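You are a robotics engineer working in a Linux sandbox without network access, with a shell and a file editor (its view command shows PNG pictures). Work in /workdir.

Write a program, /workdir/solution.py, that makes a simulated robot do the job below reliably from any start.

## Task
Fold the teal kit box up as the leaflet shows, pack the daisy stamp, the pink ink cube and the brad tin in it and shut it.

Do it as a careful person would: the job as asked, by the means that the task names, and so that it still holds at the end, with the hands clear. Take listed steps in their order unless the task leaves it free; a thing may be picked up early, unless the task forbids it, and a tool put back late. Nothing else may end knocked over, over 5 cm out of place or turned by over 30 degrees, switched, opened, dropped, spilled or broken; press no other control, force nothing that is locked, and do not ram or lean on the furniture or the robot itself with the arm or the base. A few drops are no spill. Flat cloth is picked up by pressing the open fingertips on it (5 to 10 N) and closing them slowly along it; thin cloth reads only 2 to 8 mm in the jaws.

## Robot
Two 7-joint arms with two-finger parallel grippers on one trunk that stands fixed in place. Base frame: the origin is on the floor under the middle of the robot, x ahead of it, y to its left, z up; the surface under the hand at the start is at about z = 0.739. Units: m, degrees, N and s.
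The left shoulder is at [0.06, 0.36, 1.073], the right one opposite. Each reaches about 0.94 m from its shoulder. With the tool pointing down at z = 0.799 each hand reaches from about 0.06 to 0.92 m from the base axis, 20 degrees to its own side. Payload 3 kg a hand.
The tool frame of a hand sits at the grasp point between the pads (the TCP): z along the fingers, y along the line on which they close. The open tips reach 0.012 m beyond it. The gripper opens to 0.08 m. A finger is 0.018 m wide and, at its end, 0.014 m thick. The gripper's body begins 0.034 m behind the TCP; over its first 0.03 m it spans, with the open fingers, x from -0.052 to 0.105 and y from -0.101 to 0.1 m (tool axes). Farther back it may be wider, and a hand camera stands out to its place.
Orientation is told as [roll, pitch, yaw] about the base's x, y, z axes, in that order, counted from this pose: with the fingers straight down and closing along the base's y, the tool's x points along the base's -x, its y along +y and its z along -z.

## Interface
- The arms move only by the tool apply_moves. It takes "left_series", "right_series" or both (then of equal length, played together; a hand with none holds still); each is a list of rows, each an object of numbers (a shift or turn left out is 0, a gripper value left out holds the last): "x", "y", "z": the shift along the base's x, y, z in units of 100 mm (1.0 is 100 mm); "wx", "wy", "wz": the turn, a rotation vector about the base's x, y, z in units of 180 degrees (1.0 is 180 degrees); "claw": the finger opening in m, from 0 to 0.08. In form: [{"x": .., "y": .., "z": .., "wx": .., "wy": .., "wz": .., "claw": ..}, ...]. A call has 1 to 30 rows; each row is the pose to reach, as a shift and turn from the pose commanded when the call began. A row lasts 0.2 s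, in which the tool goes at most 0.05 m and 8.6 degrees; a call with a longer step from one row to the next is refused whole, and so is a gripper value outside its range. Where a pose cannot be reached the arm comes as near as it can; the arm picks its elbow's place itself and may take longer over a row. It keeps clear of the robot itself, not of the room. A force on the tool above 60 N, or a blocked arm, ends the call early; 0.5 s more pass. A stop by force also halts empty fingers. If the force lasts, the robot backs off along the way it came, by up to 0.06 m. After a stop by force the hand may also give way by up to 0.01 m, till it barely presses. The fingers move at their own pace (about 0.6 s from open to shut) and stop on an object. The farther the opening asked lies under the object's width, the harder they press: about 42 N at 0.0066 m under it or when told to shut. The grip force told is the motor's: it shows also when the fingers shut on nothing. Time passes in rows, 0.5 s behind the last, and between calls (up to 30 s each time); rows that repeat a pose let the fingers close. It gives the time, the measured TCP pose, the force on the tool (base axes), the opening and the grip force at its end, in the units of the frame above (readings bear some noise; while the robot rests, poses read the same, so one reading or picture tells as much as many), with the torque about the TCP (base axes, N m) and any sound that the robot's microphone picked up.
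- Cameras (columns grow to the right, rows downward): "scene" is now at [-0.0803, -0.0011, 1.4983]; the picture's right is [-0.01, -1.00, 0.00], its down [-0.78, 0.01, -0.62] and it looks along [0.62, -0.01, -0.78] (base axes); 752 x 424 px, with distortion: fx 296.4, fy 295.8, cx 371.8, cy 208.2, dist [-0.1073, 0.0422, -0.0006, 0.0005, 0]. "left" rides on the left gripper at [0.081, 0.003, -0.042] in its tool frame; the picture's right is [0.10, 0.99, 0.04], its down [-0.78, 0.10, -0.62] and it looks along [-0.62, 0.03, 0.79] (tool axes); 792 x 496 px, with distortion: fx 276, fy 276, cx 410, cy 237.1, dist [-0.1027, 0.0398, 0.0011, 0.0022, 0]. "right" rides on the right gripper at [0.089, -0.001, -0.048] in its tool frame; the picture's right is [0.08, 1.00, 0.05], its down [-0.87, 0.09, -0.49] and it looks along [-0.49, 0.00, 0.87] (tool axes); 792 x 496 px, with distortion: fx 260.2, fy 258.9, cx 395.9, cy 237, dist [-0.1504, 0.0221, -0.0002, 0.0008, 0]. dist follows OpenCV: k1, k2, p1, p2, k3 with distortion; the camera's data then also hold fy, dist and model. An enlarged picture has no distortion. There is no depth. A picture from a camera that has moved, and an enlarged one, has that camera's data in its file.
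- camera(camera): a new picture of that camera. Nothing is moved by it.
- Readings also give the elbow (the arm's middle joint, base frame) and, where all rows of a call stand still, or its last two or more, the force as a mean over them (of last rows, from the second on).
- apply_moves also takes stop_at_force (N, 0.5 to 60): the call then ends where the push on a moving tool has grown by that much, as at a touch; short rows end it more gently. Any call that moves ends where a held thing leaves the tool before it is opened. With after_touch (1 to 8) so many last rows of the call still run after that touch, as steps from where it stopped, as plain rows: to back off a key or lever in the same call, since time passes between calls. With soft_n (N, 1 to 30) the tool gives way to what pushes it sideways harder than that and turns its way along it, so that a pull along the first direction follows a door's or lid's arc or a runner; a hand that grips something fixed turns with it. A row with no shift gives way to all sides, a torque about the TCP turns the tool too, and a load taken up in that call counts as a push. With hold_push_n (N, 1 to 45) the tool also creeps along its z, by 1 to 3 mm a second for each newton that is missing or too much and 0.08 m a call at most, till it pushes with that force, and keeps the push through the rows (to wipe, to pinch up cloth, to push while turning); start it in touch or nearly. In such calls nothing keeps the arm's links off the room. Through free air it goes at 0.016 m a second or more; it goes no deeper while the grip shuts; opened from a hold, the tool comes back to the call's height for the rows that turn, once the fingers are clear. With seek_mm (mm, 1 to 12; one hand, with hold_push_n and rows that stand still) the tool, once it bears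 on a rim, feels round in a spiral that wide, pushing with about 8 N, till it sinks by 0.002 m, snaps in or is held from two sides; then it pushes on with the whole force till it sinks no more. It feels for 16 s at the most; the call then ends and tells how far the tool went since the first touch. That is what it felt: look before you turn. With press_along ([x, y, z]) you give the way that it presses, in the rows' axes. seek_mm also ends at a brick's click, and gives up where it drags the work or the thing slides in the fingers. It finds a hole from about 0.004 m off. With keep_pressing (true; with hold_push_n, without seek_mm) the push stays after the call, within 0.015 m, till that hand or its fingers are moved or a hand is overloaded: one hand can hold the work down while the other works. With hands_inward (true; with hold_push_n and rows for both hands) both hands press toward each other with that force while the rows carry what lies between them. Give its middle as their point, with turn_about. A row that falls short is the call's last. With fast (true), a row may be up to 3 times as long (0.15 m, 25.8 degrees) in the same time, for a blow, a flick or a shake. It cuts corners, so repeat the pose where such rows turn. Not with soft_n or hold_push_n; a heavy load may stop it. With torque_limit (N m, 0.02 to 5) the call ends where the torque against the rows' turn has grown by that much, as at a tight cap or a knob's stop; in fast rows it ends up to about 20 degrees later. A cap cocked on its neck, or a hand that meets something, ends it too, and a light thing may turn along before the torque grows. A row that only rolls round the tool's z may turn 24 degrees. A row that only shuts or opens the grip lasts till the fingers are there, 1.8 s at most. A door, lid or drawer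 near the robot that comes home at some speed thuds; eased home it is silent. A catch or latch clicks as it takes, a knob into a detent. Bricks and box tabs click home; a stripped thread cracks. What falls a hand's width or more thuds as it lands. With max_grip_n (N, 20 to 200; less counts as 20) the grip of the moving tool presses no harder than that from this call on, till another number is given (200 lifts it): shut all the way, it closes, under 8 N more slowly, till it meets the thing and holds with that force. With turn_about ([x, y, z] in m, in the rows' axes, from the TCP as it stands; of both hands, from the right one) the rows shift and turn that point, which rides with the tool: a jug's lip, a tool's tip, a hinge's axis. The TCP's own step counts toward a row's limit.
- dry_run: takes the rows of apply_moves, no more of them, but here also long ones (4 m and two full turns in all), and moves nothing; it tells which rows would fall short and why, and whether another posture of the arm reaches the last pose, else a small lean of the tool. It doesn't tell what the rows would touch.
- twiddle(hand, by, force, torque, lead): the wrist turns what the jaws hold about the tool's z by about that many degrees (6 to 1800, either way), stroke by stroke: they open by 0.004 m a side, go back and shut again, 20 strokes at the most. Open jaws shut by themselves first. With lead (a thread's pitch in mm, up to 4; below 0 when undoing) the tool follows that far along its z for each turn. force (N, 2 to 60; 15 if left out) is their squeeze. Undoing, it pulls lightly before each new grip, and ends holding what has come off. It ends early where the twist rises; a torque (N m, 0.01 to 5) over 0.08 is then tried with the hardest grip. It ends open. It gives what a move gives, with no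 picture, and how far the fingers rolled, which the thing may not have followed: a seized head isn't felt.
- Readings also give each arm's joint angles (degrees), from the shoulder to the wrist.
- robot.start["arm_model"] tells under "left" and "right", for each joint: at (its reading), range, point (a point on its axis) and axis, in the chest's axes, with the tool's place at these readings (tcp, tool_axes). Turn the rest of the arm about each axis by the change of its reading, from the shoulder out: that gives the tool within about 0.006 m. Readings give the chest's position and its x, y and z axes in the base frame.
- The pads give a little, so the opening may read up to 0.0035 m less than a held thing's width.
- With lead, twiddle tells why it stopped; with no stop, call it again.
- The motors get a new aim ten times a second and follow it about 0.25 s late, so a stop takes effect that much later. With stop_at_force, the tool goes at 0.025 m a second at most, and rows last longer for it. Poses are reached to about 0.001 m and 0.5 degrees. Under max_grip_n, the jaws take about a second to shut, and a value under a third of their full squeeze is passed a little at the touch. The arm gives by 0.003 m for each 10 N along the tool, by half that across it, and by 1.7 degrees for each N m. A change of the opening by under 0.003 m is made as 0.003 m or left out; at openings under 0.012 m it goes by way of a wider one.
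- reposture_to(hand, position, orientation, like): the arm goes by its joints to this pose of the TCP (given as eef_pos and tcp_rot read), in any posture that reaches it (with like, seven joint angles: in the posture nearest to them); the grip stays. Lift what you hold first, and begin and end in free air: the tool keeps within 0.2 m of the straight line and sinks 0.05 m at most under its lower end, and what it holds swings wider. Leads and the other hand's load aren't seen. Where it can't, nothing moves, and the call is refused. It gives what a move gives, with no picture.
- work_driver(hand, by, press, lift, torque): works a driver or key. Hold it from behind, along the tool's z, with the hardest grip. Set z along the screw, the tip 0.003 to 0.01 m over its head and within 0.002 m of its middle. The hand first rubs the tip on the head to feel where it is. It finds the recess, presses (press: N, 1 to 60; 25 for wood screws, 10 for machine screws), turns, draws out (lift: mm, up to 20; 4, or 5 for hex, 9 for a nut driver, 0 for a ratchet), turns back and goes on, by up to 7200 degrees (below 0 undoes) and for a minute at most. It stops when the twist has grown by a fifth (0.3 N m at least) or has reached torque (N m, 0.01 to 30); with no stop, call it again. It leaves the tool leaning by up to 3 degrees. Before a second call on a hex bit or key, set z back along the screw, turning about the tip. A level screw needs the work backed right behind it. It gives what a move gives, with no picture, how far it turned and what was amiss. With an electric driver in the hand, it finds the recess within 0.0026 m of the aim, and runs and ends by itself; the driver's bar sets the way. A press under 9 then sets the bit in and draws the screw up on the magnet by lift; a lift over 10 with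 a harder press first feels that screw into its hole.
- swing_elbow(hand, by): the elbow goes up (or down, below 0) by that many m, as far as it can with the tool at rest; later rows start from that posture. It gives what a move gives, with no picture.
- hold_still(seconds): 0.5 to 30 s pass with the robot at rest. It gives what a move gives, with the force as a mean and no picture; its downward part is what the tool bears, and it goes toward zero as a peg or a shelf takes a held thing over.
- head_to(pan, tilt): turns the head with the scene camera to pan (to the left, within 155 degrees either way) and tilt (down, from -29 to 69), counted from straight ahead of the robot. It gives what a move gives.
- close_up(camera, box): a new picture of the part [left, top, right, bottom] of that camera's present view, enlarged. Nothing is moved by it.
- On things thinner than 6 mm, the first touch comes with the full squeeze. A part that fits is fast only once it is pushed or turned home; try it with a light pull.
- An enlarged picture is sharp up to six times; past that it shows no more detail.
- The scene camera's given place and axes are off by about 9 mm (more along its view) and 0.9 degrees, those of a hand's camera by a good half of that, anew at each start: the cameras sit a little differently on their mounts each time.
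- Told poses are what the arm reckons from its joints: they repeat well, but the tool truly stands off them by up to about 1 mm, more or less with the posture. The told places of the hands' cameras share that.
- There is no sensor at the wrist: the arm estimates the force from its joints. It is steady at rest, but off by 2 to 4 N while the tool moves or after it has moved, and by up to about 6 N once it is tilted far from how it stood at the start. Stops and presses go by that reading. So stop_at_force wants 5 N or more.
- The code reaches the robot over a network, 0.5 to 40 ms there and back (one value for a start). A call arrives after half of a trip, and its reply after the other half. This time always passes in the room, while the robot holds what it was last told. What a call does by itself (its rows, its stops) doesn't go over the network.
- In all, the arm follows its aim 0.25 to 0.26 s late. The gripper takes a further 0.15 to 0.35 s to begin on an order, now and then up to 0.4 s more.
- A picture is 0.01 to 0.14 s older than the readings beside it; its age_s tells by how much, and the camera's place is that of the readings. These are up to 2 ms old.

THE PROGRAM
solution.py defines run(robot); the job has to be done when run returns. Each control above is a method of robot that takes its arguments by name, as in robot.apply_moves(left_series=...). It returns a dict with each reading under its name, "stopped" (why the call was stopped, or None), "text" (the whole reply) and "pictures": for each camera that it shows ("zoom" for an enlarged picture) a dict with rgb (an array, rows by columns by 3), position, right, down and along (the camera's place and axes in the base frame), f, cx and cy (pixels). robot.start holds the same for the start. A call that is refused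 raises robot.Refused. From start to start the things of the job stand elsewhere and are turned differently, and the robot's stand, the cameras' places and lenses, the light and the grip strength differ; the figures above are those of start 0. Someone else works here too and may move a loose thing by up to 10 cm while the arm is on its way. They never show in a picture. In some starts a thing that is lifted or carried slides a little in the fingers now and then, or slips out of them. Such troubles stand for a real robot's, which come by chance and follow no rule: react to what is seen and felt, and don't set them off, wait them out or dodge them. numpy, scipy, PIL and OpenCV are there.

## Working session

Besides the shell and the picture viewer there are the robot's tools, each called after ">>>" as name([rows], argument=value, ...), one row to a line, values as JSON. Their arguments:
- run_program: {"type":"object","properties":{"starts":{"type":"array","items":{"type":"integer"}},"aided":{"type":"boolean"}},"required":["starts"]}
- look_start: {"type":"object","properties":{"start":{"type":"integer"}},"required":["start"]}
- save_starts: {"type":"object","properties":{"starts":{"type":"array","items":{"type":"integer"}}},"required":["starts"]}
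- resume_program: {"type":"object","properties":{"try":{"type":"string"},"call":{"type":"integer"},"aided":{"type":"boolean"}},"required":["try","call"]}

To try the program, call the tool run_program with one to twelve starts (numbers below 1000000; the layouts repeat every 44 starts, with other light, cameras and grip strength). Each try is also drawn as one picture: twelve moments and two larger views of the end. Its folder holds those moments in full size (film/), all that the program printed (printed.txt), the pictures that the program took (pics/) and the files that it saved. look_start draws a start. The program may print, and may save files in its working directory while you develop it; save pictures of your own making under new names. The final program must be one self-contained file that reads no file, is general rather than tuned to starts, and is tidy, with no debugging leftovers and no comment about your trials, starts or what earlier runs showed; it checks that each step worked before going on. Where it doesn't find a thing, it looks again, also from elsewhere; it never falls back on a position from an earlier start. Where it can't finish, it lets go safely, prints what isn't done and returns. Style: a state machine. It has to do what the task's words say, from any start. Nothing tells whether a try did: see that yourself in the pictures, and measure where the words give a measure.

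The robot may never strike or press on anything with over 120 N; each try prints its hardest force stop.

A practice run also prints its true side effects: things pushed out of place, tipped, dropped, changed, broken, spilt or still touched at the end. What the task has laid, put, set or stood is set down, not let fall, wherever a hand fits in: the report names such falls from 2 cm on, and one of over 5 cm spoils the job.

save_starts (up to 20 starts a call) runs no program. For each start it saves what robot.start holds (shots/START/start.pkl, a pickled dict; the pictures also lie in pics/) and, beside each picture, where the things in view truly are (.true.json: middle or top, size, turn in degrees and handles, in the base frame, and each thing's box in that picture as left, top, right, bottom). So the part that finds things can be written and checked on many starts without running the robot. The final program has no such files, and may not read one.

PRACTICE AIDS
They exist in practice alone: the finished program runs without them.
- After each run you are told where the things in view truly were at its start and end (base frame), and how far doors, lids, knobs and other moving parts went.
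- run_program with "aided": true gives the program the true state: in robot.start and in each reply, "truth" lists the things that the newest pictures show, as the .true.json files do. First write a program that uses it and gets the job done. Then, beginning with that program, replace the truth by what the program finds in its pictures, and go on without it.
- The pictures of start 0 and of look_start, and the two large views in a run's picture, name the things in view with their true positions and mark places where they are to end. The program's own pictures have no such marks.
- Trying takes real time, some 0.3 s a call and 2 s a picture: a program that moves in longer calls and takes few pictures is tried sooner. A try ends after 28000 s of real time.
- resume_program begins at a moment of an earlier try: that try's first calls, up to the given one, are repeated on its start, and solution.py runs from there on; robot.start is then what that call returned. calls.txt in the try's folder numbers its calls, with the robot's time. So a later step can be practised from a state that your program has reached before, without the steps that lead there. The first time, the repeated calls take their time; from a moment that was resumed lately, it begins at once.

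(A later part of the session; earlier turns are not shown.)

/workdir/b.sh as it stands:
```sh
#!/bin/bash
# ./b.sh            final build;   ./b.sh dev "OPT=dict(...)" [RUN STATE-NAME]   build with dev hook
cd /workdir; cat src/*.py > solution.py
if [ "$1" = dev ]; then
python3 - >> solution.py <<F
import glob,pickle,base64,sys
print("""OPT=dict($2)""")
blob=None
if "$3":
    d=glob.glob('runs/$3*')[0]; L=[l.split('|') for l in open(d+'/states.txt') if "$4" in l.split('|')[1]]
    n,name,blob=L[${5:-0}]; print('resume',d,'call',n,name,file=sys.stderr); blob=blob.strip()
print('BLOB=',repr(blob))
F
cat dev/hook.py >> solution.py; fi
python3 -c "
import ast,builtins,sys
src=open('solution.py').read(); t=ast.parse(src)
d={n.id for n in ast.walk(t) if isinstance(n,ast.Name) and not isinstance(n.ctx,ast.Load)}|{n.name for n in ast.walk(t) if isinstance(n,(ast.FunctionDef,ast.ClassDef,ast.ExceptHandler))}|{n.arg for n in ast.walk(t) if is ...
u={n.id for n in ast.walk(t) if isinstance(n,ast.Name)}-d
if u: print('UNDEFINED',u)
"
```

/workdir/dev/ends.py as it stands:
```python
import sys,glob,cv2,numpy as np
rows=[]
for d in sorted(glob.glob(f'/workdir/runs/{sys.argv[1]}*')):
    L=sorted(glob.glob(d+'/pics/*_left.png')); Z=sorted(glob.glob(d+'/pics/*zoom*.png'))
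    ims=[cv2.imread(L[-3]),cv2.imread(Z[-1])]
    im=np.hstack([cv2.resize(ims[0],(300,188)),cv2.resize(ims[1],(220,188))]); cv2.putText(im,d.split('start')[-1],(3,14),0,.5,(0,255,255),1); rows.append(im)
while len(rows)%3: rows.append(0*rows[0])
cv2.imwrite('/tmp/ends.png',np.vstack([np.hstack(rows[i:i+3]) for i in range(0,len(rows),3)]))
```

>>> run_program(starts=[63699,923858,515847,337121,427806,582336,328810,197515,455815,188612,499925,924577])

```text
start 63699: the program ran to its end; ended at 1056 s after 576 calls; force stops 1, the hardest at 60 N; side effects: none; picture: runs/075_start63699/film.png
truly, at the start (base frame, m): teal kit box middle [0.473, -0.14, 0.732], turned -119.0 degrees; daisy stamp middle [0.684, 0.152, 0.747], turned -97.0 degrees; teal kit box inside top [0.474, -0.141, 0.734], turned -119.0 degrees; pink ink cube middle [0.628, 0.179, 0.747], turned 117.0 degrees; brad tin middle [0.559, 0.239, 0.746], turned -74.0 degrees; teal kit box back wall middle [0.557, -0.186, 0.732], turned to -0.0 degrees (shut 90.0, open 0.0); teal kit box right back ear middle [0.503, -0.283, 0.732], turned to 0.0 degrees (shut 90.0, open 0.0); teal kit box lid middle [0.637, -0.23, 0.732], turned to 0.0 degrees (shut 90.0, open 0.0); teal kit box right lid wing middle [0.591, -0.319, 0.732], turned to 0.0 degrees (shut 90.0, open 0.0); teal kit box right side middle [0.419, -0.238, 0.732], turned to 0.0 degrees (shut 90.0, open 0.0); teal kit box left back ear middle [0.61, -0.088, 0.732], turned to 0.0 degrees (shut 90.0, open 0.0); teal kit box left lid wing middle [0.688, -0.143, 0.732], turned to 0.0 degrees (shut 90.0, open 0.0); teal kit box lid flap middle [0.713, -0.271, 0.732], turned to 0.0 degrees (shut 90.0, open 0.0);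 teal kit box left side middle [0.526, -0.042, 0.732], turned to -0.0 degrees (shut 90.0, open 0.0); teal kit box front wall middle [0.388, -0.094, 0.732], turned to -0.0 degrees (shut 90.0, open 0.0); teal kit box right front ear middle [0.334, -0.191, 0.732], turned to -0.0 degrees (shut 90.0, open 0.0)
truly, at the end (base frame, m): teal kit box middle [0.476, -0.061, 0.732], turned 180.0 degrees; teal kit box back wall middle [0.476, -0.134, 0.757], turned to 87.4 degrees (shut 90.0, open 0.0); kit goods board middle [0.641, 0.189, 0.734], turned -122.0 degrees; teal kit box lid middle [0.476, -0.068, 0.781], turned to 92.9 degrees (shut 90.0, open 0.0)
truly, parts that move: teal kit box back wall turns from 90 (shut) to 0 (open) degrees: -0 at the start, -0.4 to 90.5 on the way, 87.4 at the end; teal kit box right back ear turns from 90 (shut) to 0 (open) degrees: 0 at the start, -4.4 to 147.2 on the way, 89.4 at the end; teal kit box lid turns from 90 (shut) to 0 (open) degrees: 0 at the start, -0.8 to 92.9 on the way, 92.9 at the end; teal kit box right lid wing turns from 90 (shut) to 0 (open) degrees: 0 at the start, 0 to 149.9 on the way, 88.3 at the end; teal kit box right side turns from 90 (shut) to 0 (open) degrees: 0 at the start, 0 to 136.7 on the way, 89.3 at the end; teal kit box left back ear turns from 90 (shut) to 0 (open) degrees: 0 at the start, -3.6 to 146.4 on the way, 89.4 at the end; teal kit box left lid wing turns from 90 (shut) to 0 (open) degrees: 0 at the start, 0 to 151.8 on the way, 89.1 at the end; teal kit box lid flap turns from 90 (shut) to 0 (open) degrees: 0 at the start, 0 to 102.4 on the way, 86.7 at the end
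Setback in the state act: stopped in row 6 (left hand): the force on the tool passed its limit at 60 N (the readings are from after the stop); the commanded pose is now the measured one
The box is folded, packed and shut.

start 923858: the program ran to its end; ended at 1032 s after 555 calls; force stops 0; side effects: none; picture: runs/075_start923858/film.png
truly, at the start (base frame, m): teal kit box middle [0.533, -0.119, 0.751], turned 178.0 degrees; daisy stamp middle [0.407, 0.123, 0.765], turned -128.0 degrees; teal kit box inside top [0.533, -0.12, 0.753], turned 178.0 degrees; pink ink cube middle [0.482, 0.132, 0.765], turned 78.0 degrees; brad tin middle [0.546, 0.188, 0.765], turned -52.0 degrees; teal kit box left back ear middle [0.641, -0.217, 0.751], turned to 0.0 degrees (shut 90.0, open 0.0); teal kit box left side middle [0.644, -0.122, 0.751], turned to -0.0 degrees (shut 90.0, open 0.0); teal kit box back wall middle [0.53, -0.215, 0.751], turned to -0.0 degrees (shut 90.0, open 0.0); teal kit box left lid wing middle [0.628, -0.312, 0.751], turned to 0.0 degrees (shut 90.0, open 0.0); teal kit box left front ear middle [0.647, -0.024, 0.751], turned to -0.0 degrees (shut 90.0, open 0.0); teal kit box lid middle [0.527, -0.306, 0.751], turned to 0.0 degrees (shut 90.0, open 0.0); teal kit box front wall middle [0.536, -0.022, 0.751], turned to -0.0 degrees (shut 90.0, open 0.0); kit box leaflet middle [0.927, -0.174, 0.882], turned -89.0 degrees; kit goods board middle [0.487, 0.148, 0.752], turned 114.0 degrees; teal kit box wall top middle [0.536, 0.005, 0.751], turned to -0.0 degrees (shut 90.0, open 0.0); teal kit box right back ear middle [0.419, -0.211, 0.751], turned to 0.0 degrees (shut 90.0, open 0.0)
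truly, at the end (base frame, m): teal kit box middle [0.478, -0.107, 0.751], turned -180.0 degrees; teal kit box back wall middle [0.478, -0.179, 0.776], turned to 87.4 degrees (shut 90.0, open 0.0); teal kit box lid middle [0.478, -0.114, 0.799], turned to 93.3 degrees (shut 90.0, open 0.0); kit goods board middle [0.487, 0.148, 0.752], turned 114.0 degrees; teal kit box left lid wing middle [0.561, -0.111, 0.781], turned to 88.3 degrees (shut 90.0, open 0.0); teal kit box right lid wing middle [0.395, -0.111, 0.781], turned to 88.1 degrees (shut 90.0, open 0.0); teal kit box left side middle [0.565, -0.107, 0.776], turned to 89.3 degrees (shut 90.0, open 0.0); teal kit box right side middle [0.391, -0.107, 0.776], turned to 89.3 degrees (shut 90.0, open 0.0)
truly, parts that move: teal kit box left back ear turns from 90 (shut) to 0 (open) degrees: 0 at the start, -2.2 to 146.3 on the way, 89.4 at the end; teal kit box left side turns from 90 (shut) to 0 (open) degrees: -0 at the start, -0 to 135.5 on the way, 89.3 at the end; teal kit box back wall turns from 90 (shut) to 0 (open) degrees: -0 at the start, -2.1 to 90.5 on the way, 87.4 at the end; teal kit box left lid wing turns from 90 (shut) to 0 (open) degrees: 0 at the start, 0 to 150.3 on the way, 88.3 at the end; teal kit box left front ear turns from 90 (shut) to 0 (open) degrees: -0 at the start, -2.2 to 147.4 on the way, 89.6 at the end; teal kit box lid turns from 90 (shut) to 0 (open) degrees: 0 at the start, -0.3 to 93.3 on the way, 93.3 at the end; teal kit box front wall turns from 90 (shut) to 0 (open) degrees: -0 at the start, -0 to 90.6 on the way, 89.4 at the end; teal kit box wall top turns from 90 (shut) to 0 (open) degrees: -0 at the start, -0 to 97.5 on the way, 91.1 at the end
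The box is folded, packed and shut.

start 515847: the program ran to its end; ended at 1096 s after 582 calls; force stops 0; side effects: none; picture: runs/075_start515847/film.png
truly, at the start (base frame, m): teal kit box middle [0.596, -0.132, 0.751], turned -167.0 degrees; daisy stamp middle [0.433, 0.1, 0.765], turned -39.0 degrees; teal kit box inside top [0.596, -0.134, 0.752], turned -167.0 degrees; pink ink cube middle [0.439, 0.197, 0.766], turned -37.0 degrees; brad tin middle [0.473, 0.27, 0.765], turned 76.0 degrees; teal kit box right side middle [0.488, -0.158, 0.751], turned to 0.0 degrees (shut 90.0, open 0.0); teal kit box back wall middle [0.618, -0.226, 0.751], turned to -0.0 degrees (shut 90.0, open 0.0); teal kit box right back ear middle [0.51, -0.251, 0.751], turned to 0.0 degrees (shut 90.0, open 0.0); teal kit box front wall middle [0.574, -0.038, 0.751], turned to -0.0 degrees (shut 90.0, open 0.0); kit goods board middle [0.454, 0.184, 0.752], turned 162.0 degrees; teal kit box right front ear middle [0.465, -0.063, 0.751], turned to -0.0 degrees (shut 90.0, open 0.0); teal kit box wall top middle [0.567, -0.011, 0.751], turned to -0.0 degrees (shut 90.0, open 0.0); teal kit box left side middle [0.704, -0.107, 0.751], turned to -0.0 degrees (shut 90.0, open 0.0); teal kit box inner wall middle [0.561, 0.015, 0.751], turned to -0.0 degrees (shut 90.0, open 0.0); teal kit box lid middle [0.639, -0.314, 0.751], turned to 0.0 degrees (shut 90.0, open 0.0); teal kit box left back ear middle [0.726, -0.2, 0.751], turned to 0.0 degrees (shut 90.0, open 0.0)
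truly, at the end (base frame, m): teal kit box middle [0.474, -0.074, 0.751], turned 180.0 degrees; kit goods board middle [0.454, 0.184, 0.752], turned 162.0 degrees; teal kit box back wall middle [0.474, -0.147, 0.775], turned to 87.4 degrees (shut 90.0, open 0.0); teal kit box lid middle [0.474, -0.082, 0.799], turned to 93.3 degrees (shut 90.0, open 0.0)
truly, parts that move: teal kit box right side turns from 90 (shut) to 0 (open) degrees: 0 at the start, 0 to 137.1 on the way, 89.5 at the end; teal kit box back wall turns from 90 (shut) to 0 (open) degrees: -0 at the start, -2 to 90.5 on the way, 87.4 at the end; teal kit box right back ear turns from 90 (shut) to 0 (open) degrees: 0 at the start, -5.2 to 146.4 on the way, 89.4 at the end; teal kit box front wall turns from 90 (shut) to 0 (open) degrees: -0 at the start, -1.1 to 90.6 on the way, 89.4 at the end; teal kit box right front ear turns from 90 (shut) to 0 (open) degrees: -0 at the start, -5.3 to 145.1 on the way, 89.6 at the end; teal kit box wall top turns from 90 (shut) to 0 (open) degrees: -0 at the start, -0 to 98 on the way, 92.2 at the end; teal kit box left side turns from 90 (shut) to 0 (open) degrees: -0 at the start, -0 to 136.1 on the way, 89.5 at the end; teal kit box inner wall turns from 90 (shut) to 0 (open) degrees: -0 at the start, -1.5 to 108 on the way, 87 at the end
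The box is folded, packed and shut.

start 337121: the program ran to its end; ended at 1112 s after 572 calls; force stops 0; side effects: none; picture: runs/075_start337121/film.png
truly, at the start (base frame, m): teal kit box middle [0.39, -0.068, 0.733], turned -150.0 degrees; daisy stamp middle [0.455, 0.311, 0.747], turned -142.0 degrees; teal kit box inside top [0.39, -0.07, 0.734], turned -150.0 degrees; pink ink cube middle [0.412, 0.213, 0.747], turned -125.0 degrees; brad tin middle [0.379, 0.168, 0.746], turned -96.0 degrees; kit goods board middle [0.427, 0.239, 0.734], turned -39.0 degrees; kit box leaflet middle [0.886, -0.165, 0.864], turned -100.0 degrees; teal kit box left lid wing middle [0.571, -0.184, 0.733], turned to 0.0 degrees (shut 90.0, open 0.0); teal kit box left back ear middle [0.533, -0.097, 0.733], turned to 0.0 degrees (shut 90.0, open 0.0); teal kit box lid middle [0.482, -0.231, 0.733], turned to 0.0 degrees (shut 90.0, open 0.0); teal kit box lid flap middle [0.525, -0.306, 0.733], turned to 0.0 degrees (shut 90.0, open 0.0); teal kit box back wall middle [0.437, -0.152, 0.733], turned to -0.0 degrees (shut 90.0, open 0.0); teal kit box left side middle [0.486, -0.013, 0.733], turned to 0.0 degrees (shut 90.0, open 0.0); teal kit box left front ear middle [0.438, 0.071, 0.733], turned to -0.0 degrees (shut 90.0, open 0.0); teal kit box right lid wing middle [0.396, -0.283, 0.733], turned to 0.0 degrees (shut 90.0, open 0.0)
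truly, at the end (base frame, m): teal kit box middle [0.475, -0.061, 0.733], turned -180.0 degrees; kit goods board middle [0.427, 0.239, 0.734], turned -39.0 degrees; teal kit box back wall middle [0.476, -0.134, 0.757], turned to 87.4 degrees (shut 90.0, open 0.0); teal kit box lid middle [0.475, -0.068, 0.781], turned to 93.1 degrees (shut 90.0, open 0.0)
truly, parts that move: teal kit box left lid wing turns from 90 (shut) to 0 (open) degrees: 0 at the start, 0 to 148.8 on the way, 87.8 at the end; teal kit box left back ear turns from 90 (shut) to 0 (open) degrees: 0 at the start, -4.3 to 146.3 on the way, 89.4 at the end; teal kit box lid turns from 90 (shut) to 0 (open) degrees: 0 at the start, -1.1 to 93.1 on the way, 93.1 at the end; teal kit box lid flap turns from 90 (shut) to 0 (open) degrees: 0 at the start, 0 to 105.5 on the way, 86.6 at the end; teal kit box back wall turns from 90 (shut) to 0 (open) degrees: -0 at the start, -0.1 to 90.5 on the way, 87.4 at the end; teal kit box left side turns from 90 (shut) to 0 (open) degrees: 0 at the start, 0 to 136.6 on the way, 89.5 at the end; teal kit box left front ear turns from 90 (shut) to 0 (open) degrees: -0 at the start, -4.3 to 148.1 on the way, 89.6 at the end; teal kit box right lid wing turns from 90 (shut) to 0 (open) degrees: 0 at the start, 0 to 150.9 on the way, 88.3 at the end
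The box is folded, packed and shut.

start 427806: the program ran to its end; ended at 992 s after 537 calls; force stops 0; side effects: none; picture: runs/075_start427806/film.png
truly, at the start (base frame, m): teal kit box middle [0.435, -0.191, 0.745], turned -76.0 degrees; daisy stamp middle [0.548, 0.082, 0.759], turned -108.0 degrees; teal kit box inside top [0.437, -0.19, 0.747], turned -76.0 degrees; pink ink cube middle [0.519, 0.148, 0.759], turned 127.0 degrees; brad tin middle [0.499, 0.202, 0.759], turned -102.0 degrees; kit goods board middle [0.538, 0.147, 0.747], turned -152.0 degrees; teal kit box right back ear middle [0.554, -0.276, 0.745], turned to 0.0 degrees (shut 90.0, open 0.0); teal kit box right side middle [0.461, -0.299, 0.745], turned to -0.0 degrees (shut 90.0, open 0.0); teal kit box right lid wing middle [0.644, -0.244, 0.745], turned to 0.0 degrees (shut 90.0, open 0.0); teal kit box back wall middle [0.529, -0.168, 0.745], turned to -0.0 degrees (shut 90.0, open 0.0); teal kit box left lid wing middle [0.597, -0.048, 0.745], turned to 0.0 degrees (shut 90.0, open 0.0); teal kit box left back ear middle [0.502, -0.06, 0.745], turned to 0.0 degrees (shut 90.0, open 0.0); teal kit box right front ear middle [0.367, -0.322, 0.745], turned to -0.0 degrees (shut 90.0, open 0.0); teal kit box lid middle [0.617, -0.147, 0.745], turned to 0.0 degrees (shut 90.0, open 0.0); teal kit box left side middle [0.409, -0.083, 0.745], turned to -0.0 degrees (shut 90.0, open 0.0); teal kit box front wall middle [0.342, -0.213, 0.745], turned to -0.0 degrees (shut 90.0, open 0.0)
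truly, at the end (base frame, m): teal kit box middle [0.476, -0.104, 0.745], turned -180.0 degrees; teal kit box back wall middle [0.476, -0.176, 0.77], turned to 87.4 degrees (shut 90.0, open 0.0); teal kit box lid middle [0.476, -0.111, 0.794], turned to 93.0 degrees (shut 90.0, open 0.0); kit goods board middle [0.538, 0.147, 0.747], turned -152.0 degrees; teal kit box left lid wing middle [0.558, -0.108, 0.775], turned to 88.2 degrees (shut 90.0, open 0.0); teal kit box right lid wing middle [0.393, -0.108, 0.775], turned to 88.2 degrees (shut 90.0, open 0.0); teal kit box left side middle [0.563, -0.104, 0.77], turned to 89.3 degrees (shut 90.0, open 0.0); teal kit box right side middle [0.389, -0.104, 0.77], turned to 89.3 degrees (shut 90.0, open 0.0)
truly, parts that move: teal kit box right back ear turns from 90 (shut) to 0 (open) degrees: 0 at the start, -5.4 to 145.4 on the way, 89.4 at the end; teal kit box right side turns from 90 (shut) to 0 (open) degrees: -0 at the start, -0 to 137.2 on the way, 89.3 at the end; teal kit box right lid wing turns from 90 (shut) to 0 (open) degrees: 0 at the start, 0 to 150 on the way, 88.2 at the end; teal kit box back wall turns from 90 (shut) to 0 (open) degrees: -0 at the start, -2 to 90.5 on the way, 87.4 at the end; teal kit box left lid wing turns from 90 (shut) to 0 (open) degrees: 0 at the start, 0 to 149.8 on the way, 88.2 at the end; teal kit box left back ear turns from 90 (shut) to 0 (open) degrees: 0 at the start, -1.5 to 147.3 on the way, 89.4 at the end; teal kit box right front ear turns from 90 (shut) to 0 (open) degrees: -0 at the start, -5.5 to 147.5 on the way, 89.6 at the end; teal kit box lid turns from 90 (shut) to 0 (open) degrees: 0 at the start, -0.2 to 93 on the way, 93 at the end
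The box is folded, packed and shut.

start 582336: the program ran to its end; ended at 991 s after 538 calls; force stops 0; side effects: none; picture: runs/075_start582336/film.png
truly, at the start (base frame, m): teal kit box middle [0.479, -0.109, 0.735], turned -55.0 degrees; daisy stamp middle [0.49, 0.146, 0.749], turned 159.0 degrees; teal kit box inside top [0.48, -0.108, 0.736], turned -55.0 degrees; pink ink cube middle [0.39, 0.143, 0.749], turned -103.0 degrees; brad tin middle [0.331, 0.181, 0.749], turned 9.0 degrees; teal kit box right side middle [0.543, -0.2, 0.735], turned to 0.0 degrees (shut 90.0, open 0.0); teal kit box right back ear middle [0.621, -0.145, 0.735], turned to 0.0 degrees (shut 90.0, open 0.0); teal kit box right front ear middle [0.463, -0.256, 0.735], turned to -0.0 degrees (shut 90.0, open 0.0); teal kit box back wall middle [0.558, -0.054, 0.735], turned to -0.0 degrees (shut 90.0, open 0.0); teal kit box front wall middle [0.4, -0.164, 0.735], turned to -0.0 degrees (shut 90.0, open 0.0); teal kit box wall top middle [0.377, -0.18, 0.735], turned to -0.0 degrees (shut 90.0, open 0.0); teal kit box right lid wing middle [0.692, -0.082, 0.735], turned to 0.0 degrees (shut 90.0, open 0.0); teal kit box inner wall middle [0.355, -0.196, 0.735], turned to -0.0 degrees (shut 90.0, open 0.0); kit goods board middle [0.413, 0.156, 0.736], turned -106.0 degrees; teal kit box left lid wing middle [0.577, 0.083, 0.735], turned to 0.0 degrees (shut 90.0, open 0.0); teal kit box lid middle [0.632, -0.001, 0.735], turned to 0.0 degrees (shut 90.0, open 0.0)
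truly, at the end (base frame, m): teal kit box middle [0.477, -0.076, 0.735], turned -180.0 degrees; teal kit box back wall middle [0.477, -0.149, 0.759], turned to 87.4 degrees (shut 90.0, open 0.0); kit goods board middle [0.413, 0.156, 0.736], turned -106.0 degrees; teal kit box lid middle [0.477, -0.084, 0.783], turned to 93.3 degrees (shut 90.0, open 0.0)
truly, parts that move: teal kit box right side turns from 90 (shut) to 0 (open) degrees: 0 at the start, 0 to 137.1 on the way, 89.5 at the end; teal kit box right back ear turns from 90 (shut) to 0 (open) degrees: 0 at the start, -5.2 to 146.2 on the way, 89.4 at the end; teal kit box right front ear turns from 90 (shut) to 0 (open) degrees: -0 at the start, -5.3 to 147 on the way, 89.6 at the end; teal kit box back wall turns from 90 (shut) to 0 (open) degrees: -0 at the start, -1.7 to 90.5 on the way, 87.4 at the end; teal kit box front wall turns from 90 (shut) to 0 (open) degrees: -0 at the start, -0 to 90.6 on the way, 89.4 at the end; teal kit box wall top turns from 90 (shut) to 0 (open) degrees: -0 at the start, -0 to 98 on the way, 92.4 at the end; teal kit box right lid wing turns from 90 (shut) to 0 (open) degrees: 0 at the start, 0 to 148.9 on the way, 87.9 at the end; teal kit box inner wall turns from 90 (shut) to 0 (open) degrees: -0 at the start, -0 to 107.4 on the way, 86.8 at the end
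The box is folded, packed and shut.

start 328810: the program ran to its end; ended at 1005 s after 537 calls; force stops 0; side effects: none; picture: runs/075_start328810/film.png
truly, at the start (base frame, m): teal kit box middle [0.493, -0.039, 0.741], turned -95.0 degrees; daisy stamp middle [0.456, 0.155, 0.755], turned -76.0 degrees; teal kit box inside top [0.495, -0.039, 0.742], turned -95.0 degrees; pink ink cube middle [0.403, 0.155, 0.756], turned -84.0 degrees; brad tin middle [0.323, 0.17, 0.755], turned 31.0 degrees; teal kit box right back ear middle [0.578, -0.158, 0.741], turned to 0.0 degrees (shut 90.0, open 0.0); teal kit box right lid wing middle [0.673, -0.156, 0.741], turned to 0.0 degrees (shut 90.0, open 0.0); teal kit box back wall middle [0.589, -0.047, 0.741], turned to -0.0 degrees (shut 90.0, open 0.0); teal kit box right side middle [0.483, -0.15, 0.741], turned to 0.0 degrees (shut 90.0, open 0.0); teal kit box lid middle [0.679, -0.056, 0.741], turned to 0.0 degrees (shut 90.0, open 0.0); teal kit box lid flap middle [0.766, -0.063, 0.741], turned to 0.0 degrees (shut 90.0, open 0.0); teal kit box right front ear middle [0.386, -0.141, 0.741], turned to -0.0 degrees (shut 90.0, open 0.0); teal kit box left back ear middle [0.598, 0.063, 0.741], turned to 0.0 degrees (shut 90.0, open 0.0); teal kit box left lid wing middle [0.691, 0.044, 0.741], turned to 0.0 degrees (shut 90.0, open 0.0); teal kit box front wall middle [0.397, -0.03, 0.741], turned to -0.0 degrees (shut 90.0, open 0.0); kit box leaflet middle [0.916, -0.066, 0.872], turned -89.0 degrees
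truly, at the end (base frame, m): teal kit box middle [0.475, -0.075, 0.741], turned -180.0 degrees; teal kit box back wall middle [0.476, -0.148, 0.765], turned to 87.4 degrees (shut 90.0, open 0.0); kit goods board middle [0.387, 0.172, 0.742], turned -95.0 degrees; teal kit box lid middle [0.475, -0.082, 0.789], turned to 93.1 degrees (shut 90.0, open 0.0)
truly, parts that move: teal kit box right back ear turns from 90 (shut) to 0 (open) degrees: 0 at the start, -3 to 146.6 on the way, 89.4 at the end; teal kit box right lid wing turns from 90 (shut) to 0 (open) degrees: 0 at the start, 0 to 150.6 on the way, 88.6 at the end; teal kit box back wall turns from 90 (shut) to 0 (open) degrees: -0 at the start, -1.6 to 90.5 on the way, 87.4 at the end; teal kit box right side turns from 90 (shut) to 0 (open) degrees: 0 at the start, 0 to 136 on the way, 89.5 at the end; teal kit box lid turns from 90 (shut) to 0 (open) degrees: 0 at the start, -0.2 to 93.1 on the way, 93.1 at the end; teal kit box lid flap turns from 90 (shut) to 0 (open) degrees: 0 at the start, 0 to 104.3 on the way, 86.5 at the end; teal kit box right front ear turns from 90 (shut) to 0 (open) degrees: -0 at the start, -3.1 to 147.5 on the way, 89.6 at the end; teal kit box left back ear turns from 90 (shut) to 0 (open) degrees: 0 at the start, -4.1 to 147.5 on the way, 89.4 at the end
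The box is folded, packed and shut.

start 197515: the program ran to its end; ended at 1092 s after 595 calls; force stops 0; side effects: none; picture: runs/075_start197515/film.png
truly, at the start (base frame, m): teal kit box middle [0.497, -0.142, 0.739], turned -130.0 degrees; daisy stamp middle [0.649, 0.086, 0.753], turned -5.0 degrees; teal kit box inside top [0.498, -0.143, 0.74], turned -130.0 degrees; pink ink cube middle [0.612, 0.147, 0.752], turned -93.0 degrees; brad tin middle [0.591, 0.224, 0.753], turned -178.0 degrees; teal kit box back wall middle [0.57, -0.205, 0.739], turned to -0.0 degrees (shut 90.0, open 0.0); kit goods board middle [0.608, 0.142, 0.74], turned -157.0 degrees; teal kit box left back ear middle [0.642, -0.12, 0.739], turned to 0.0 degrees (shut 90.0, open 0.0); teal kit box lid middle [0.639, -0.264, 0.739], turned to 0.0 degrees (shut 90.0, open 0.0); teal kit box left side middle [0.569, -0.058, 0.739], turned to -0.0 degrees (shut 90.0, open 0.0); teal kit box right back ear middle [0.498, -0.289, 0.739], turned to 0.0 degrees (shut 90.0, open 0.0); teal kit box left lid wing middle [0.707, -0.189, 0.739], turned to 0.0 degrees (shut 90.0, open 0.0); teal kit box right side middle [0.425, -0.227, 0.739], turned to 0.0 degrees (shut 90.0, open 0.0); teal kit box right lid wing middle [0.577, -0.342, 0.739], turned to 0.0 degrees (shut 90.0, open 0.0); teal kit box front wall middle [0.423, -0.08, 0.739], turned to -0.0 degrees (shut 90.0, open 0.0); teal kit box lid flap middle [0.705, -0.32, 0.739], turned to 0.0 degrees (shut 90.0, open 0.0)
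truly, at the end (base frame, m): teal kit box middle [0.475, -0.091, 0.739], turned 180.0 degrees; teal kit box back wall middle [0.475, -0.163, 0.763], turned to 87.5 degrees (shut 90.0, open 0.0); teal kit box lid middle [0.475, -0.098, 0.787], turned to 93.4 degrees (shut 90.0, open 0.0); kit goods board middle [0.608, 0.142, 0.74], turned -157.0 degrees; teal kit box left lid wing middle [0.558, -0.095, 0.768], turned to 88.8 degrees (shut 90.0, open 0.0); teal kit box right lid wing middle [0.392, -0.095, 0.768], turned to 87.9 degrees (shut 90.0, open 0.0); teal kit box left side middle [0.562, -0.091, 0.763], turned to 89.4 degrees (shut 90.0, open 0.0); teal kit box right side middle [0.388, -0.09, 0.763], turned to 89.4 degrees (shut 90.0, open 0.0)
truly, parts that move: teal kit box back wall turns from 90 (shut) to 0 (open) degrees: -0 at the start, -0.8 to 90.5 on the way, 87.5 at the end; teal kit box left back ear turns from 90 (shut) to 0 (open) degrees: 0 at the start, -3.6 to 146.3 on the way, 89.4 at the end; teal kit box lid turns from 90 (shut) to 0 (open) degrees: 0 at the start, -0.3 to 93.4 on the way, 93.4 at the end; teal kit box left side turns from 90 (shut) to 0 (open) degrees: -0 at the start, -0 to 136.2 on the way, 89.4 at the end; teal kit box right back ear turns from 90 (shut) to 0 (open) degrees: 0 at the start, -3.4 to 148.2 on the way, 89.4 at the end; teal kit box left lid wing turns from 90 (shut) to 0 (open) degrees: 0 at the start, 0 to 151.2 on the way, 88.8 at the end; teal kit box right side turns from 90 (shut) to 0 (open) degrees: 0 at the start, 0 to 136.1 on the way, 89.4 at the end; teal kit box right lid wing turns from 90 (shut) to 0 (open) degrees: 0 at the start, 0 to 149.1 on the way, 87.9 at the end
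Setback in the state act: the fingers did not close squarely on the brad tin
The box is folded, packed and shut.

start 455815: the program ran to its end; ended at 1033 s after 539 calls; force stops 0; side effects: none; picture: runs/075_start455815/film.png
truly, at the start (base frame, m): teal kit box middle [0.412, -0.113, 0.749], turned -124.0 degrees; daisy stamp middle [0.454, 0.125, 0.764], turned 22.0 degrees; teal kit box inside top [0.413, -0.114, 0.751], turned -124.0 degrees; pink ink cube middle [0.373, 0.157, 0.763], turned -26.0 degrees; brad tin middle [0.311, 0.155, 0.762], turned -52.0 degrees; teal kit box left lid wing middle [0.626, -0.136, 0.749], turned to 0.0 degrees (shut 90.0, open 0.0); teal kit box lid middle [0.567, -0.218, 0.749], turned to 0.0 degrees (shut 90.0, open 0.0); teal kit box lid flap middle [0.639, -0.266, 0.749], turned to 0.0 degrees (shut 90.0, open 0.0); teal kit box back wall middle [0.492, -0.167, 0.749], turned to -0.0 degrees (shut 90.0, open 0.0); teal kit box left back ear middle [0.553, -0.075, 0.749], turned to 0.0 degrees (shut 90.0, open 0.0); teal kit box right lid wing middle [0.514, -0.303, 0.749], turned to 0.0 degrees (shut 90.0, open 0.0); teal kit box right back ear middle [0.429, -0.259, 0.749], turned to 0.0 degrees (shut 90.0, open 0.0); kit goods board middle [0.372, 0.147, 0.751], turned -99.0 degrees; teal kit box left side middle [0.474, -0.021, 0.749], turned to -0.0 degrees (shut 90.0, open 0.0); teal kit box right side middle [0.35, -0.206, 0.749], turned to 0.0 degrees (shut 90.0, open 0.0); teal kit box left front ear middle [0.393, 0.033, 0.749], turned to -0.0 degrees (shut 90.0, open 0.0)
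truly, at the end (base frame, m): teal kit box middle [0.476, -0.077, 0.749], turned 180.0 degrees; teal kit box back wall middle [0.476, -0.149, 0.774], turned to 87.5 degrees (shut 90.0, open 0.0); kit goods board middle [0.372, 0.147, 0.751], turned -99.0 degrees; teal kit box lid middle [0.476, -0.084, 0.797], turned to 93.7 degrees (shut 90.0, open 0.0)
truly, parts that move: teal kit box left lid wing turns from 90 (shut) to 0 (open) degrees: 0 at the start, 0 to 150.8 on the way, 88.7 at the end; teal kit box lid turns from 90 (shut) to 0 (open) degrees: 0 at the start, -0.5 to 93.7 on the way, 93.7 at the end; teal kit box lid flap turns from 90 (shut) to 0 (open) degrees: 0 at the start, 0 to 102.5 on the way, 86 at the end; teal kit box back wall turns from 90 (shut) to 0 (open) degrees: -0 at the start, -2.3 to 90.5 on the way, 87.5 at the end; teal kit box left back ear turns from 90 (shut) to 0 (open) degrees: 0 at the start, -1.8 to 147.4 on the way, 89.4 at the end; teal kit box right lid wing turns from 90 (shut) to 0 (open) degrees: 0 at the start, 0 to 149 on the way, 88 at the end; teal kit box right back ear turns from 90 (shut) to 0 (open) degrees: 0 at the start, -4 to 146.1 on the way, 89.4 at the end; teal kit box left side turns from 90 (shut) to 0 (open) degrees: -0 at the start, -0 to 135.2 on the way, 89.4 at the end
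The box is folded, packed and shut.

start 188612: the program ran to its end; ended at 1155 s after 618 calls; force stops 1, the hardest at 60 N; side effects: none; picture: runs/075_start188612/film.png
truly, at the start (base frame, m): teal kit box middle [0.455, -0.224, 0.737], turned 171.0 degrees; daisy stamp middle [0.558, 0.027, 0.751], turned -110.0 degrees; teal kit box inside top [0.454, -0.225, 0.738], turned 171.0 degrees; pink ink cube middle [0.488, 0.035, 0.751], turned -86.0 degrees; brad tin middle [0.387, 0.086, 0.75], turned -87.0 degrees; teal kit box left lid wing middle [0.524, -0.428, 0.737], turned to 0.0 degrees (shut 90.0, open 0.0); teal kit box left back ear middle [0.549, -0.336, 0.737], turned to 0.0 degrees (shut 90.0, open 0.0); teal kit box lid middle [0.425, -0.409, 0.737], turned to 0.0 degrees (shut 90.0, open 0.0); teal kit box back wall middle [0.439, -0.319, 0.737], turned to -0.0 degrees (shut 90.0, open 0.0); teal kit box left side middle [0.564, -0.241, 0.737], turned to -0.0 degrees (shut 90.0, open 0.0); teal kit box lid flap middle [0.411, -0.494, 0.737], turned to 0.0 degrees (shut 90.0, open 0.0); teal kit box right lid wing middle [0.325, -0.396, 0.737], turned to 0.0 degrees (shut 90.0, open 0.0); teal kit box right back ear middle [0.33, -0.301, 0.737], turned to 0.0 degrees (shut 90.0, open 0.0); kit goods board middle [0.475, 0.04, 0.738], turned -115.0 degrees; teal kit box left front ear middle [0.58, -0.145, 0.737], turned to -0.0 degrees (shut 90.0, open 0.0); teal kit box right side middle [0.345, -0.206, 0.737], turned to 0.0 degrees (shut 90.0, open 0.0)
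truly, at the end (base frame, m): teal kit box middle [0.462, -0.15, 0.737], turned -180.0 degrees; teal kit box back wall middle [0.462, -0.223, 0.762], turned to 87.4 degrees (shut 90.0, open 0.0); teal kit box lid middle [0.462, -0.158, 0.786], turned to 92.9 degrees (shut 90.0, open 0.0); teal kit box left lid wing middle [0.544, -0.154, 0.767], turned to 88.7 degrees (shut 90.0, open 0.0); teal kit box right lid wing middle [0.379, -0.155, 0.767], turned to 88.2 degrees (shut 90.0, open 0.0); teal kit box left side middle [0.549, -0.15, 0.762], turned to 89.3 degrees (shut 90.0, open 0.0); teal kit box right side middle [0.375, -0.151, 0.762], turned to 89.3 degrees (shut 90.0, open 0.0); teal kit box wall top middle [0.461, -0.082, 0.786], turned to 89.9 degrees (shut 90.0, open 0.0); teal kit box lid flap middle [0.461, -0.09, 0.765], turned to 86.8 degrees (shut 90.0, open 0.0); teal kit box inner wall middle [0.461, -0.086, 0.762], turned to 89.3 degrees (shut 90.0, open 0.0)
truly, parts that move: teal kit box left lid wing turns from 90 (shut) to 0 (open) degrees: 0 at the start, 0 to 150.6 on the way, 88.7 at the end; teal kit box left back ear turns from 90 (shut) to 0 (open) degrees: 0 at the start, -1.5 to 147.3 on the way, 89.4 at the end; teal kit box lid turns from 90 (shut) to 0 (open) degrees: 0 at the start, -0.2 to 92.9 on the way, 92.9 at the end; teal kit box back wall turns from 90 (shut) to 0 (open) degrees: -0 at the start, -1.2 to 90.5 on the way, 87.4 at the end; teal kit box left side turns from 90 (shut) to 0 (open) degrees: -0 at the start, -0 to 135 on the way, 89.3 at the end; teal kit box lid flap turns from 90 (shut) to 0 (open) degrees: 0 at the start, 0 to 104.8 on the way, 86.8 at the end; teal kit box right lid wing turns from 90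 (shut) to 0 (open) degrees: 0 at the start, 0 to 149.2 on the way, 88.2 at the end; teal kit box right back ear turns from 90 (shut) to 0 (open) degrees: 0 at the start, -5.9 to 146.8 on the way, 89.4 at the end
Setback in the state act: stopped in row 3 (right hand): the force on the tool passed its limit at 60 N (the readings are from after the stop); the commanded pose is now the measured one
The box is folded, packed and shut.

start 499925: the program ran to its end; ended at 797 s after 445 calls; force stops 5, the hardest at 65 N; side effects: none; picture: runs/075_start499925/film.png
truly, at the start (base frame, m): teal kit box middle [0.428, -0.018, 0.732], turned -102.0 degrees; daisy stamp middle [0.324, 0.237, 0.746], turned 71.0 degrees; teal kit box inside top [0.43, -0.019, 0.734], turned -102.0 degrees; pink ink cube middle [0.397, 0.221, 0.746], turned 31.0 degrees; brad tin middle [0.479, 0.178, 0.746], turned 108.0 degrees; teal kit box lid middle [0.611, -0.058, 0.732], turned to 0.0 degrees (shut 90.0, open 0.0); teal kit box back wall middle [0.522, -0.039, 0.732], turned to -0.0 degrees (shut 90.0, open 0.0); teal kit box left lid wing middle [0.636, 0.039, 0.732], turned to 0.0 degrees (shut 90.0, open 0.0); teal kit box lid flap middle [0.696, -0.076, 0.732], turned to 0.0 degrees (shut 90.0, open 0.0); teal kit box left back ear middle [0.545, 0.07, 0.732], turned to 0.0 degrees (shut 90.0, open 0.0); teal kit box right lid wing middle [0.593, -0.157, 0.732], turned to 0.0 degrees (shut 90.0, open 0.0); teal kit box right back ear middle [0.498, -0.147, 0.732], turned to 0.0 degrees (shut 90.0, open 0.0); teal kit box left side middle [0.452, 0.09, 0.732], turned to -0.0 degrees (shut 90.0, open 0.0); teal kit box right side middle [0.405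, -0.127, 0.732], turned to 0.0 degrees (shut 90.0, open 0.0); teal kit box front wall middle [0.334, 0.002, 0.732], turned to -0.0 degrees (shut 90.0, open 0.0); kit box leaflet middle [0.937, -0.045, 0.863], turned -83.0 degrees
truly, at the end (base frame, m): teal kit box middle [0.5, -0.11, 0.732], turned 178.0 degrees; daisy stamp middle [0.324, 0.237, 0.746], turned 71.0 degrees; teal kit box inside top [0.5, -0.112, 0.734], turned 178.0 degrees; pink ink cube middle [0.397, 0.221, 0.746], turned 31.0 degrees; brad tin middle [0.479, 0.178, 0.746], turned 108.0 degrees; teal kit box lid flap middle [0.491, -0.384, 0.732], turned to 0.0 degrees (shut 90.0, open 0.0); teal kit box lid middle [0.494, -0.297, 0.732], turned to -0.0 degrees (shut 90.0, open 0.0); teal kit box right lid wing middle [0.393, -0.297, 0.732], turned to 0.2 degrees (shut 90.0, open 0.0); teal kit box left lid wing middle [0.594, -0.304, 0.732], turned to 0.1 degrees (shut 90.0, open 0.0); teal kit box right back ear middle [0.434, -0.182, 0.761], turned to 77.8 degrees (shut 90.0, open 0.0); teal kit box back wall middle [0.497, -0.206, 0.732], turned to 0.0 degrees (shut 90.0, open 0.0); teal kit box left back ear middle [0.561, -0.185, 0.761], turned to 79.3 degrees (shut 90.0, open 0.0); kit goods board middle [0.398, 0.201, 0.734], turned 68.0 degrees; teal kit box right side middle [0.41, -0.107, 0.757], turned to 80.8 degrees (shut 90.0, open 0.0); teal kit box left side middle [0.59, -0.113, 0.757], turned to 81.2 degrees (shut 90.0, open 0.0)
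truly, parts that move: teal kit box lid turns from 90 (shut) to 0 (open) degrees: 0 at the start, 0 to 4.3 on the way, -0 at the end; teal kit box back wall turns from 90 (shut) to 0 (open) degrees: -0 at the start, -5.8 to 2.2 on the way, 0 at the end; teal kit box left lid wing turns from 90 (shut) to 0 (open) degrees: 0 at the start, 0 to 0.4 on the way, 0.1 at the end; teal kit box lid flap turns from 90 (shut) to 0 (open) degrees: 0 at the start, 0 to 0 on the way, 0 at the end; teal kit box left back ear turns from 90 (shut) to 0 (open) degrees: 0 at the start, -4.4 to 146.1 on the way, 79.3 at the end; teal kit box right lid wing turns from 90 (shut) to 0 (open) degrees: 0 at the start, 0 to 0.2 on the way, 0.2 at the end; teal kit box right back ear turns from 90 (shut) to 0 (open) degrees: 0 at the start, -3.5 to 146.9 on the way, 77.8 at the end; teal kit box left side turns from 90 (shut) to 0 (open) degrees: -0 at the start, -0 to 136.7 on the way, 81.2 at the end
Setback in the state act: the tabs did not click into their slots
Setback in the state act: stopped in row 9 (left hand): the force on the tool passed its limit at 62 N (the readings are from after the stop); the commanded pose is now the measured one
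Setback in the state act: stopped in row 11 (left hand): the force on the tool passed its limit at 65 N (the readings are from after the stop); the commanded pose is now the measured one
Setback in the state act: stopped in row 10 (left hand): the force on the tool passed its limit at 62 N (the readings are from after the stop); the commanded pose is now the measured one
Setback in the state act: stopped in row 9 (left hand): the force on the tool passed its limit at 61 N (the readings are from after the stop); the commanded pose is now the measured one
Setback in the state act: stopped in row 10 (left hand): the force on the tool passed its limit at 62 N (the readings are from after the stop); the commanded pose is now the measured one
Not done: lock the front wall, raise the back wall, fold the left wing, fold the right wing, fold the flap, pack the daisy stamp, pack the pink ink cube, pack the brad tin, shut the lid.

start 924577: the program ran to its end; ended at 1104 s after 581 calls; force stops 0; side effects: none; picture: runs/075_start924577/film.png
truly, at the start (base frame, m): teal kit box middle [0.531, -0.117, 0.743], turned 149.0 degrees; daisy stamp middle [0.389, 0.159, 0.757], turned -40.0 degrees; teal kit box inside top [0.53, -0.119, 0.744], turned 149.0 degrees; pink ink cube middle [0.487, 0.141, 0.756], turned -60.0 degrees; brad tin middle [0.548, 0.145, 0.756], turned 65.0 degrees; teal kit box left side middle [0.626, -0.174, 0.743], turned to -0.0 degrees (shut 90.0, open 0.0); teal kit box left back ear middle [0.577, -0.256, 0.743], turned to 0.0 degrees (shut 90.0, open 0.0); teal kit box left front ear middle [0.676, -0.09, 0.743], turned to -0.0 degrees (shut 90.0, open 0.0); kit goods board middle [0.474, 0.158, 0.744], turned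 89.0 degrees; teal kit box back wall middle [0.482, -0.2, 0.743], turned to -0.0 degrees (shut 90.0, open 0.0); teal kit box front wall middle [0.58, -0.034, 0.743], turned to -0.0 degrees (shut 90.0, open 0.0); teal kit box wall top middle [0.594, -0.01, 0.743], turned to -0.0 degrees (shut 90.0, open 0.0); teal kit box left lid wing middle [0.52, -0.332, 0.743], turned to 0.0 degrees (shut 90.0, open 0.0); teal kit box inner wall middle [0.608, 0.013, 0.743], turned to -0.0 degrees (shut 90.0, open 0.0); teal kit box lid middle [0.435, -0.278, 0.743], turned to 0.0 degrees (shut 90.0, open 0.0); teal kit box right side middle [0.435, -0.061, 0.743], turned to 0.0 degrees (shut 90.0, open 0.0)
truly, at the end (base frame, m): teal kit box middle [0.475, -0.106, 0.743], turned 180.0 degrees; teal kit box back wall middle [0.475, -0.178, 0.767], turned to 87.4 degrees (shut 90.0, open 0.0); kit goods board middle [0.474, 0.158, 0.744], turned 89.0 degrees; teal kit box lid middle [0.475, -0.113, 0.791], turned to 93.2 degrees (shut 90.0, open 0.0); teal kit box left lid wing middle [0.558, -0.111, 0.772], turned to 88.7 degrees (shut 90.0, open 0.0); teal kit box right lid wing middle [0.393, -0.11, 0.772], turned to 88.2 degrees (shut 90.0, open 0.0); teal kit box left side middle [0.562, -0.106, 0.767], turned to 89.3 degrees (shut 90.0, open 0.0); teal kit box right side middle [0.389, -0.105, 0.767], turned to 89.3 degrees (shut 90.0, open 0.0)
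truly, parts that move: teal kit box left side turns from 90 (shut) to 0 (open) degrees: -0 at the start, -0 to 136 on the way, 89.3 at the end; teal kit box left back ear turns from 90 (shut) to 0 (open) degrees: 0 at the start, -3.1 to 147.3 on the way, 89.4 at the end; teal kit box left front ear turns from 90 (shut) to 0 (open) degrees: -0 at the start, -3.1 to 148.2 on the way, 89.6 at the end; teal kit box back wall turns from 90 (shut) to 0 (open) degrees: -0 at the start, -2.2 to 90.5 on the way, 87.4 at the end; teal kit box front wall turns from 90 (shut) to 0 (open) degrees: -0 at the start, -0 to 90.6 on the way, 89.4 at the end; teal kit box wall top turns from 90 (shut) to 0 (open) degrees: -0 at the start, -0 to 97.9 on the way, 90.8 at the end; teal kit box left lid wing turns from 90 (shut) to 0 (open) degrees: 0 at the start, 0 to 150.9 on the way, 88.7 at the end; teal kit box inner wall turns from 90 (shut) to 0 (open) degrees: -0 at the start, -0 to 108.1 on the way, 88.3 at the end
Setback in the state act: the fingers met something on their way to the daisy stamp
The box is folded, packed and shut.
```

```bash
cd /workdir; python3 dev/ends.py 075 2>&1 | tail -1; ./b.sh dev "cheat=0,until='raise the back wall'"; ls runs/075_start499925/pics | grep png | tail -28 | tr '\n' ' '; grep -h "did not click\|did not come up" runs/0[5-7]*/printed.txt | sort | uniq -c;  grep -l "did not click\|did not come up" runs/0[5-7]*/printed.txt
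```

```text
313_left.png 323_zoom.png 324_left.png 325_right.png 331_left.png 366_zoom.png 367_left.png 368_right.png 373_left.png 391_zoom.png 392_left.png 393_right.png 398_left.png 416_zoom.png 417_left.png 418_right.png 423_left.png 441_zoom.png 442_left.png 443_right.png 449_left.png 466_zoom.png 467_left.png 468_right.png 474_left.png 491_zoom.png 492_left.png 493_right.png       2 Setback in the state act: the front wall did not come up with the finger
      7 Setback in the state act: the tabs did not click into their slots
runs/050_start0/printed.txt
runs/050_start19/printed.txt
runs/052_start12/printed.txt
runs/061_start717336/printed.txt
runs/072_start964370/printed.txt
runs/075_start499925/printed.txt
```

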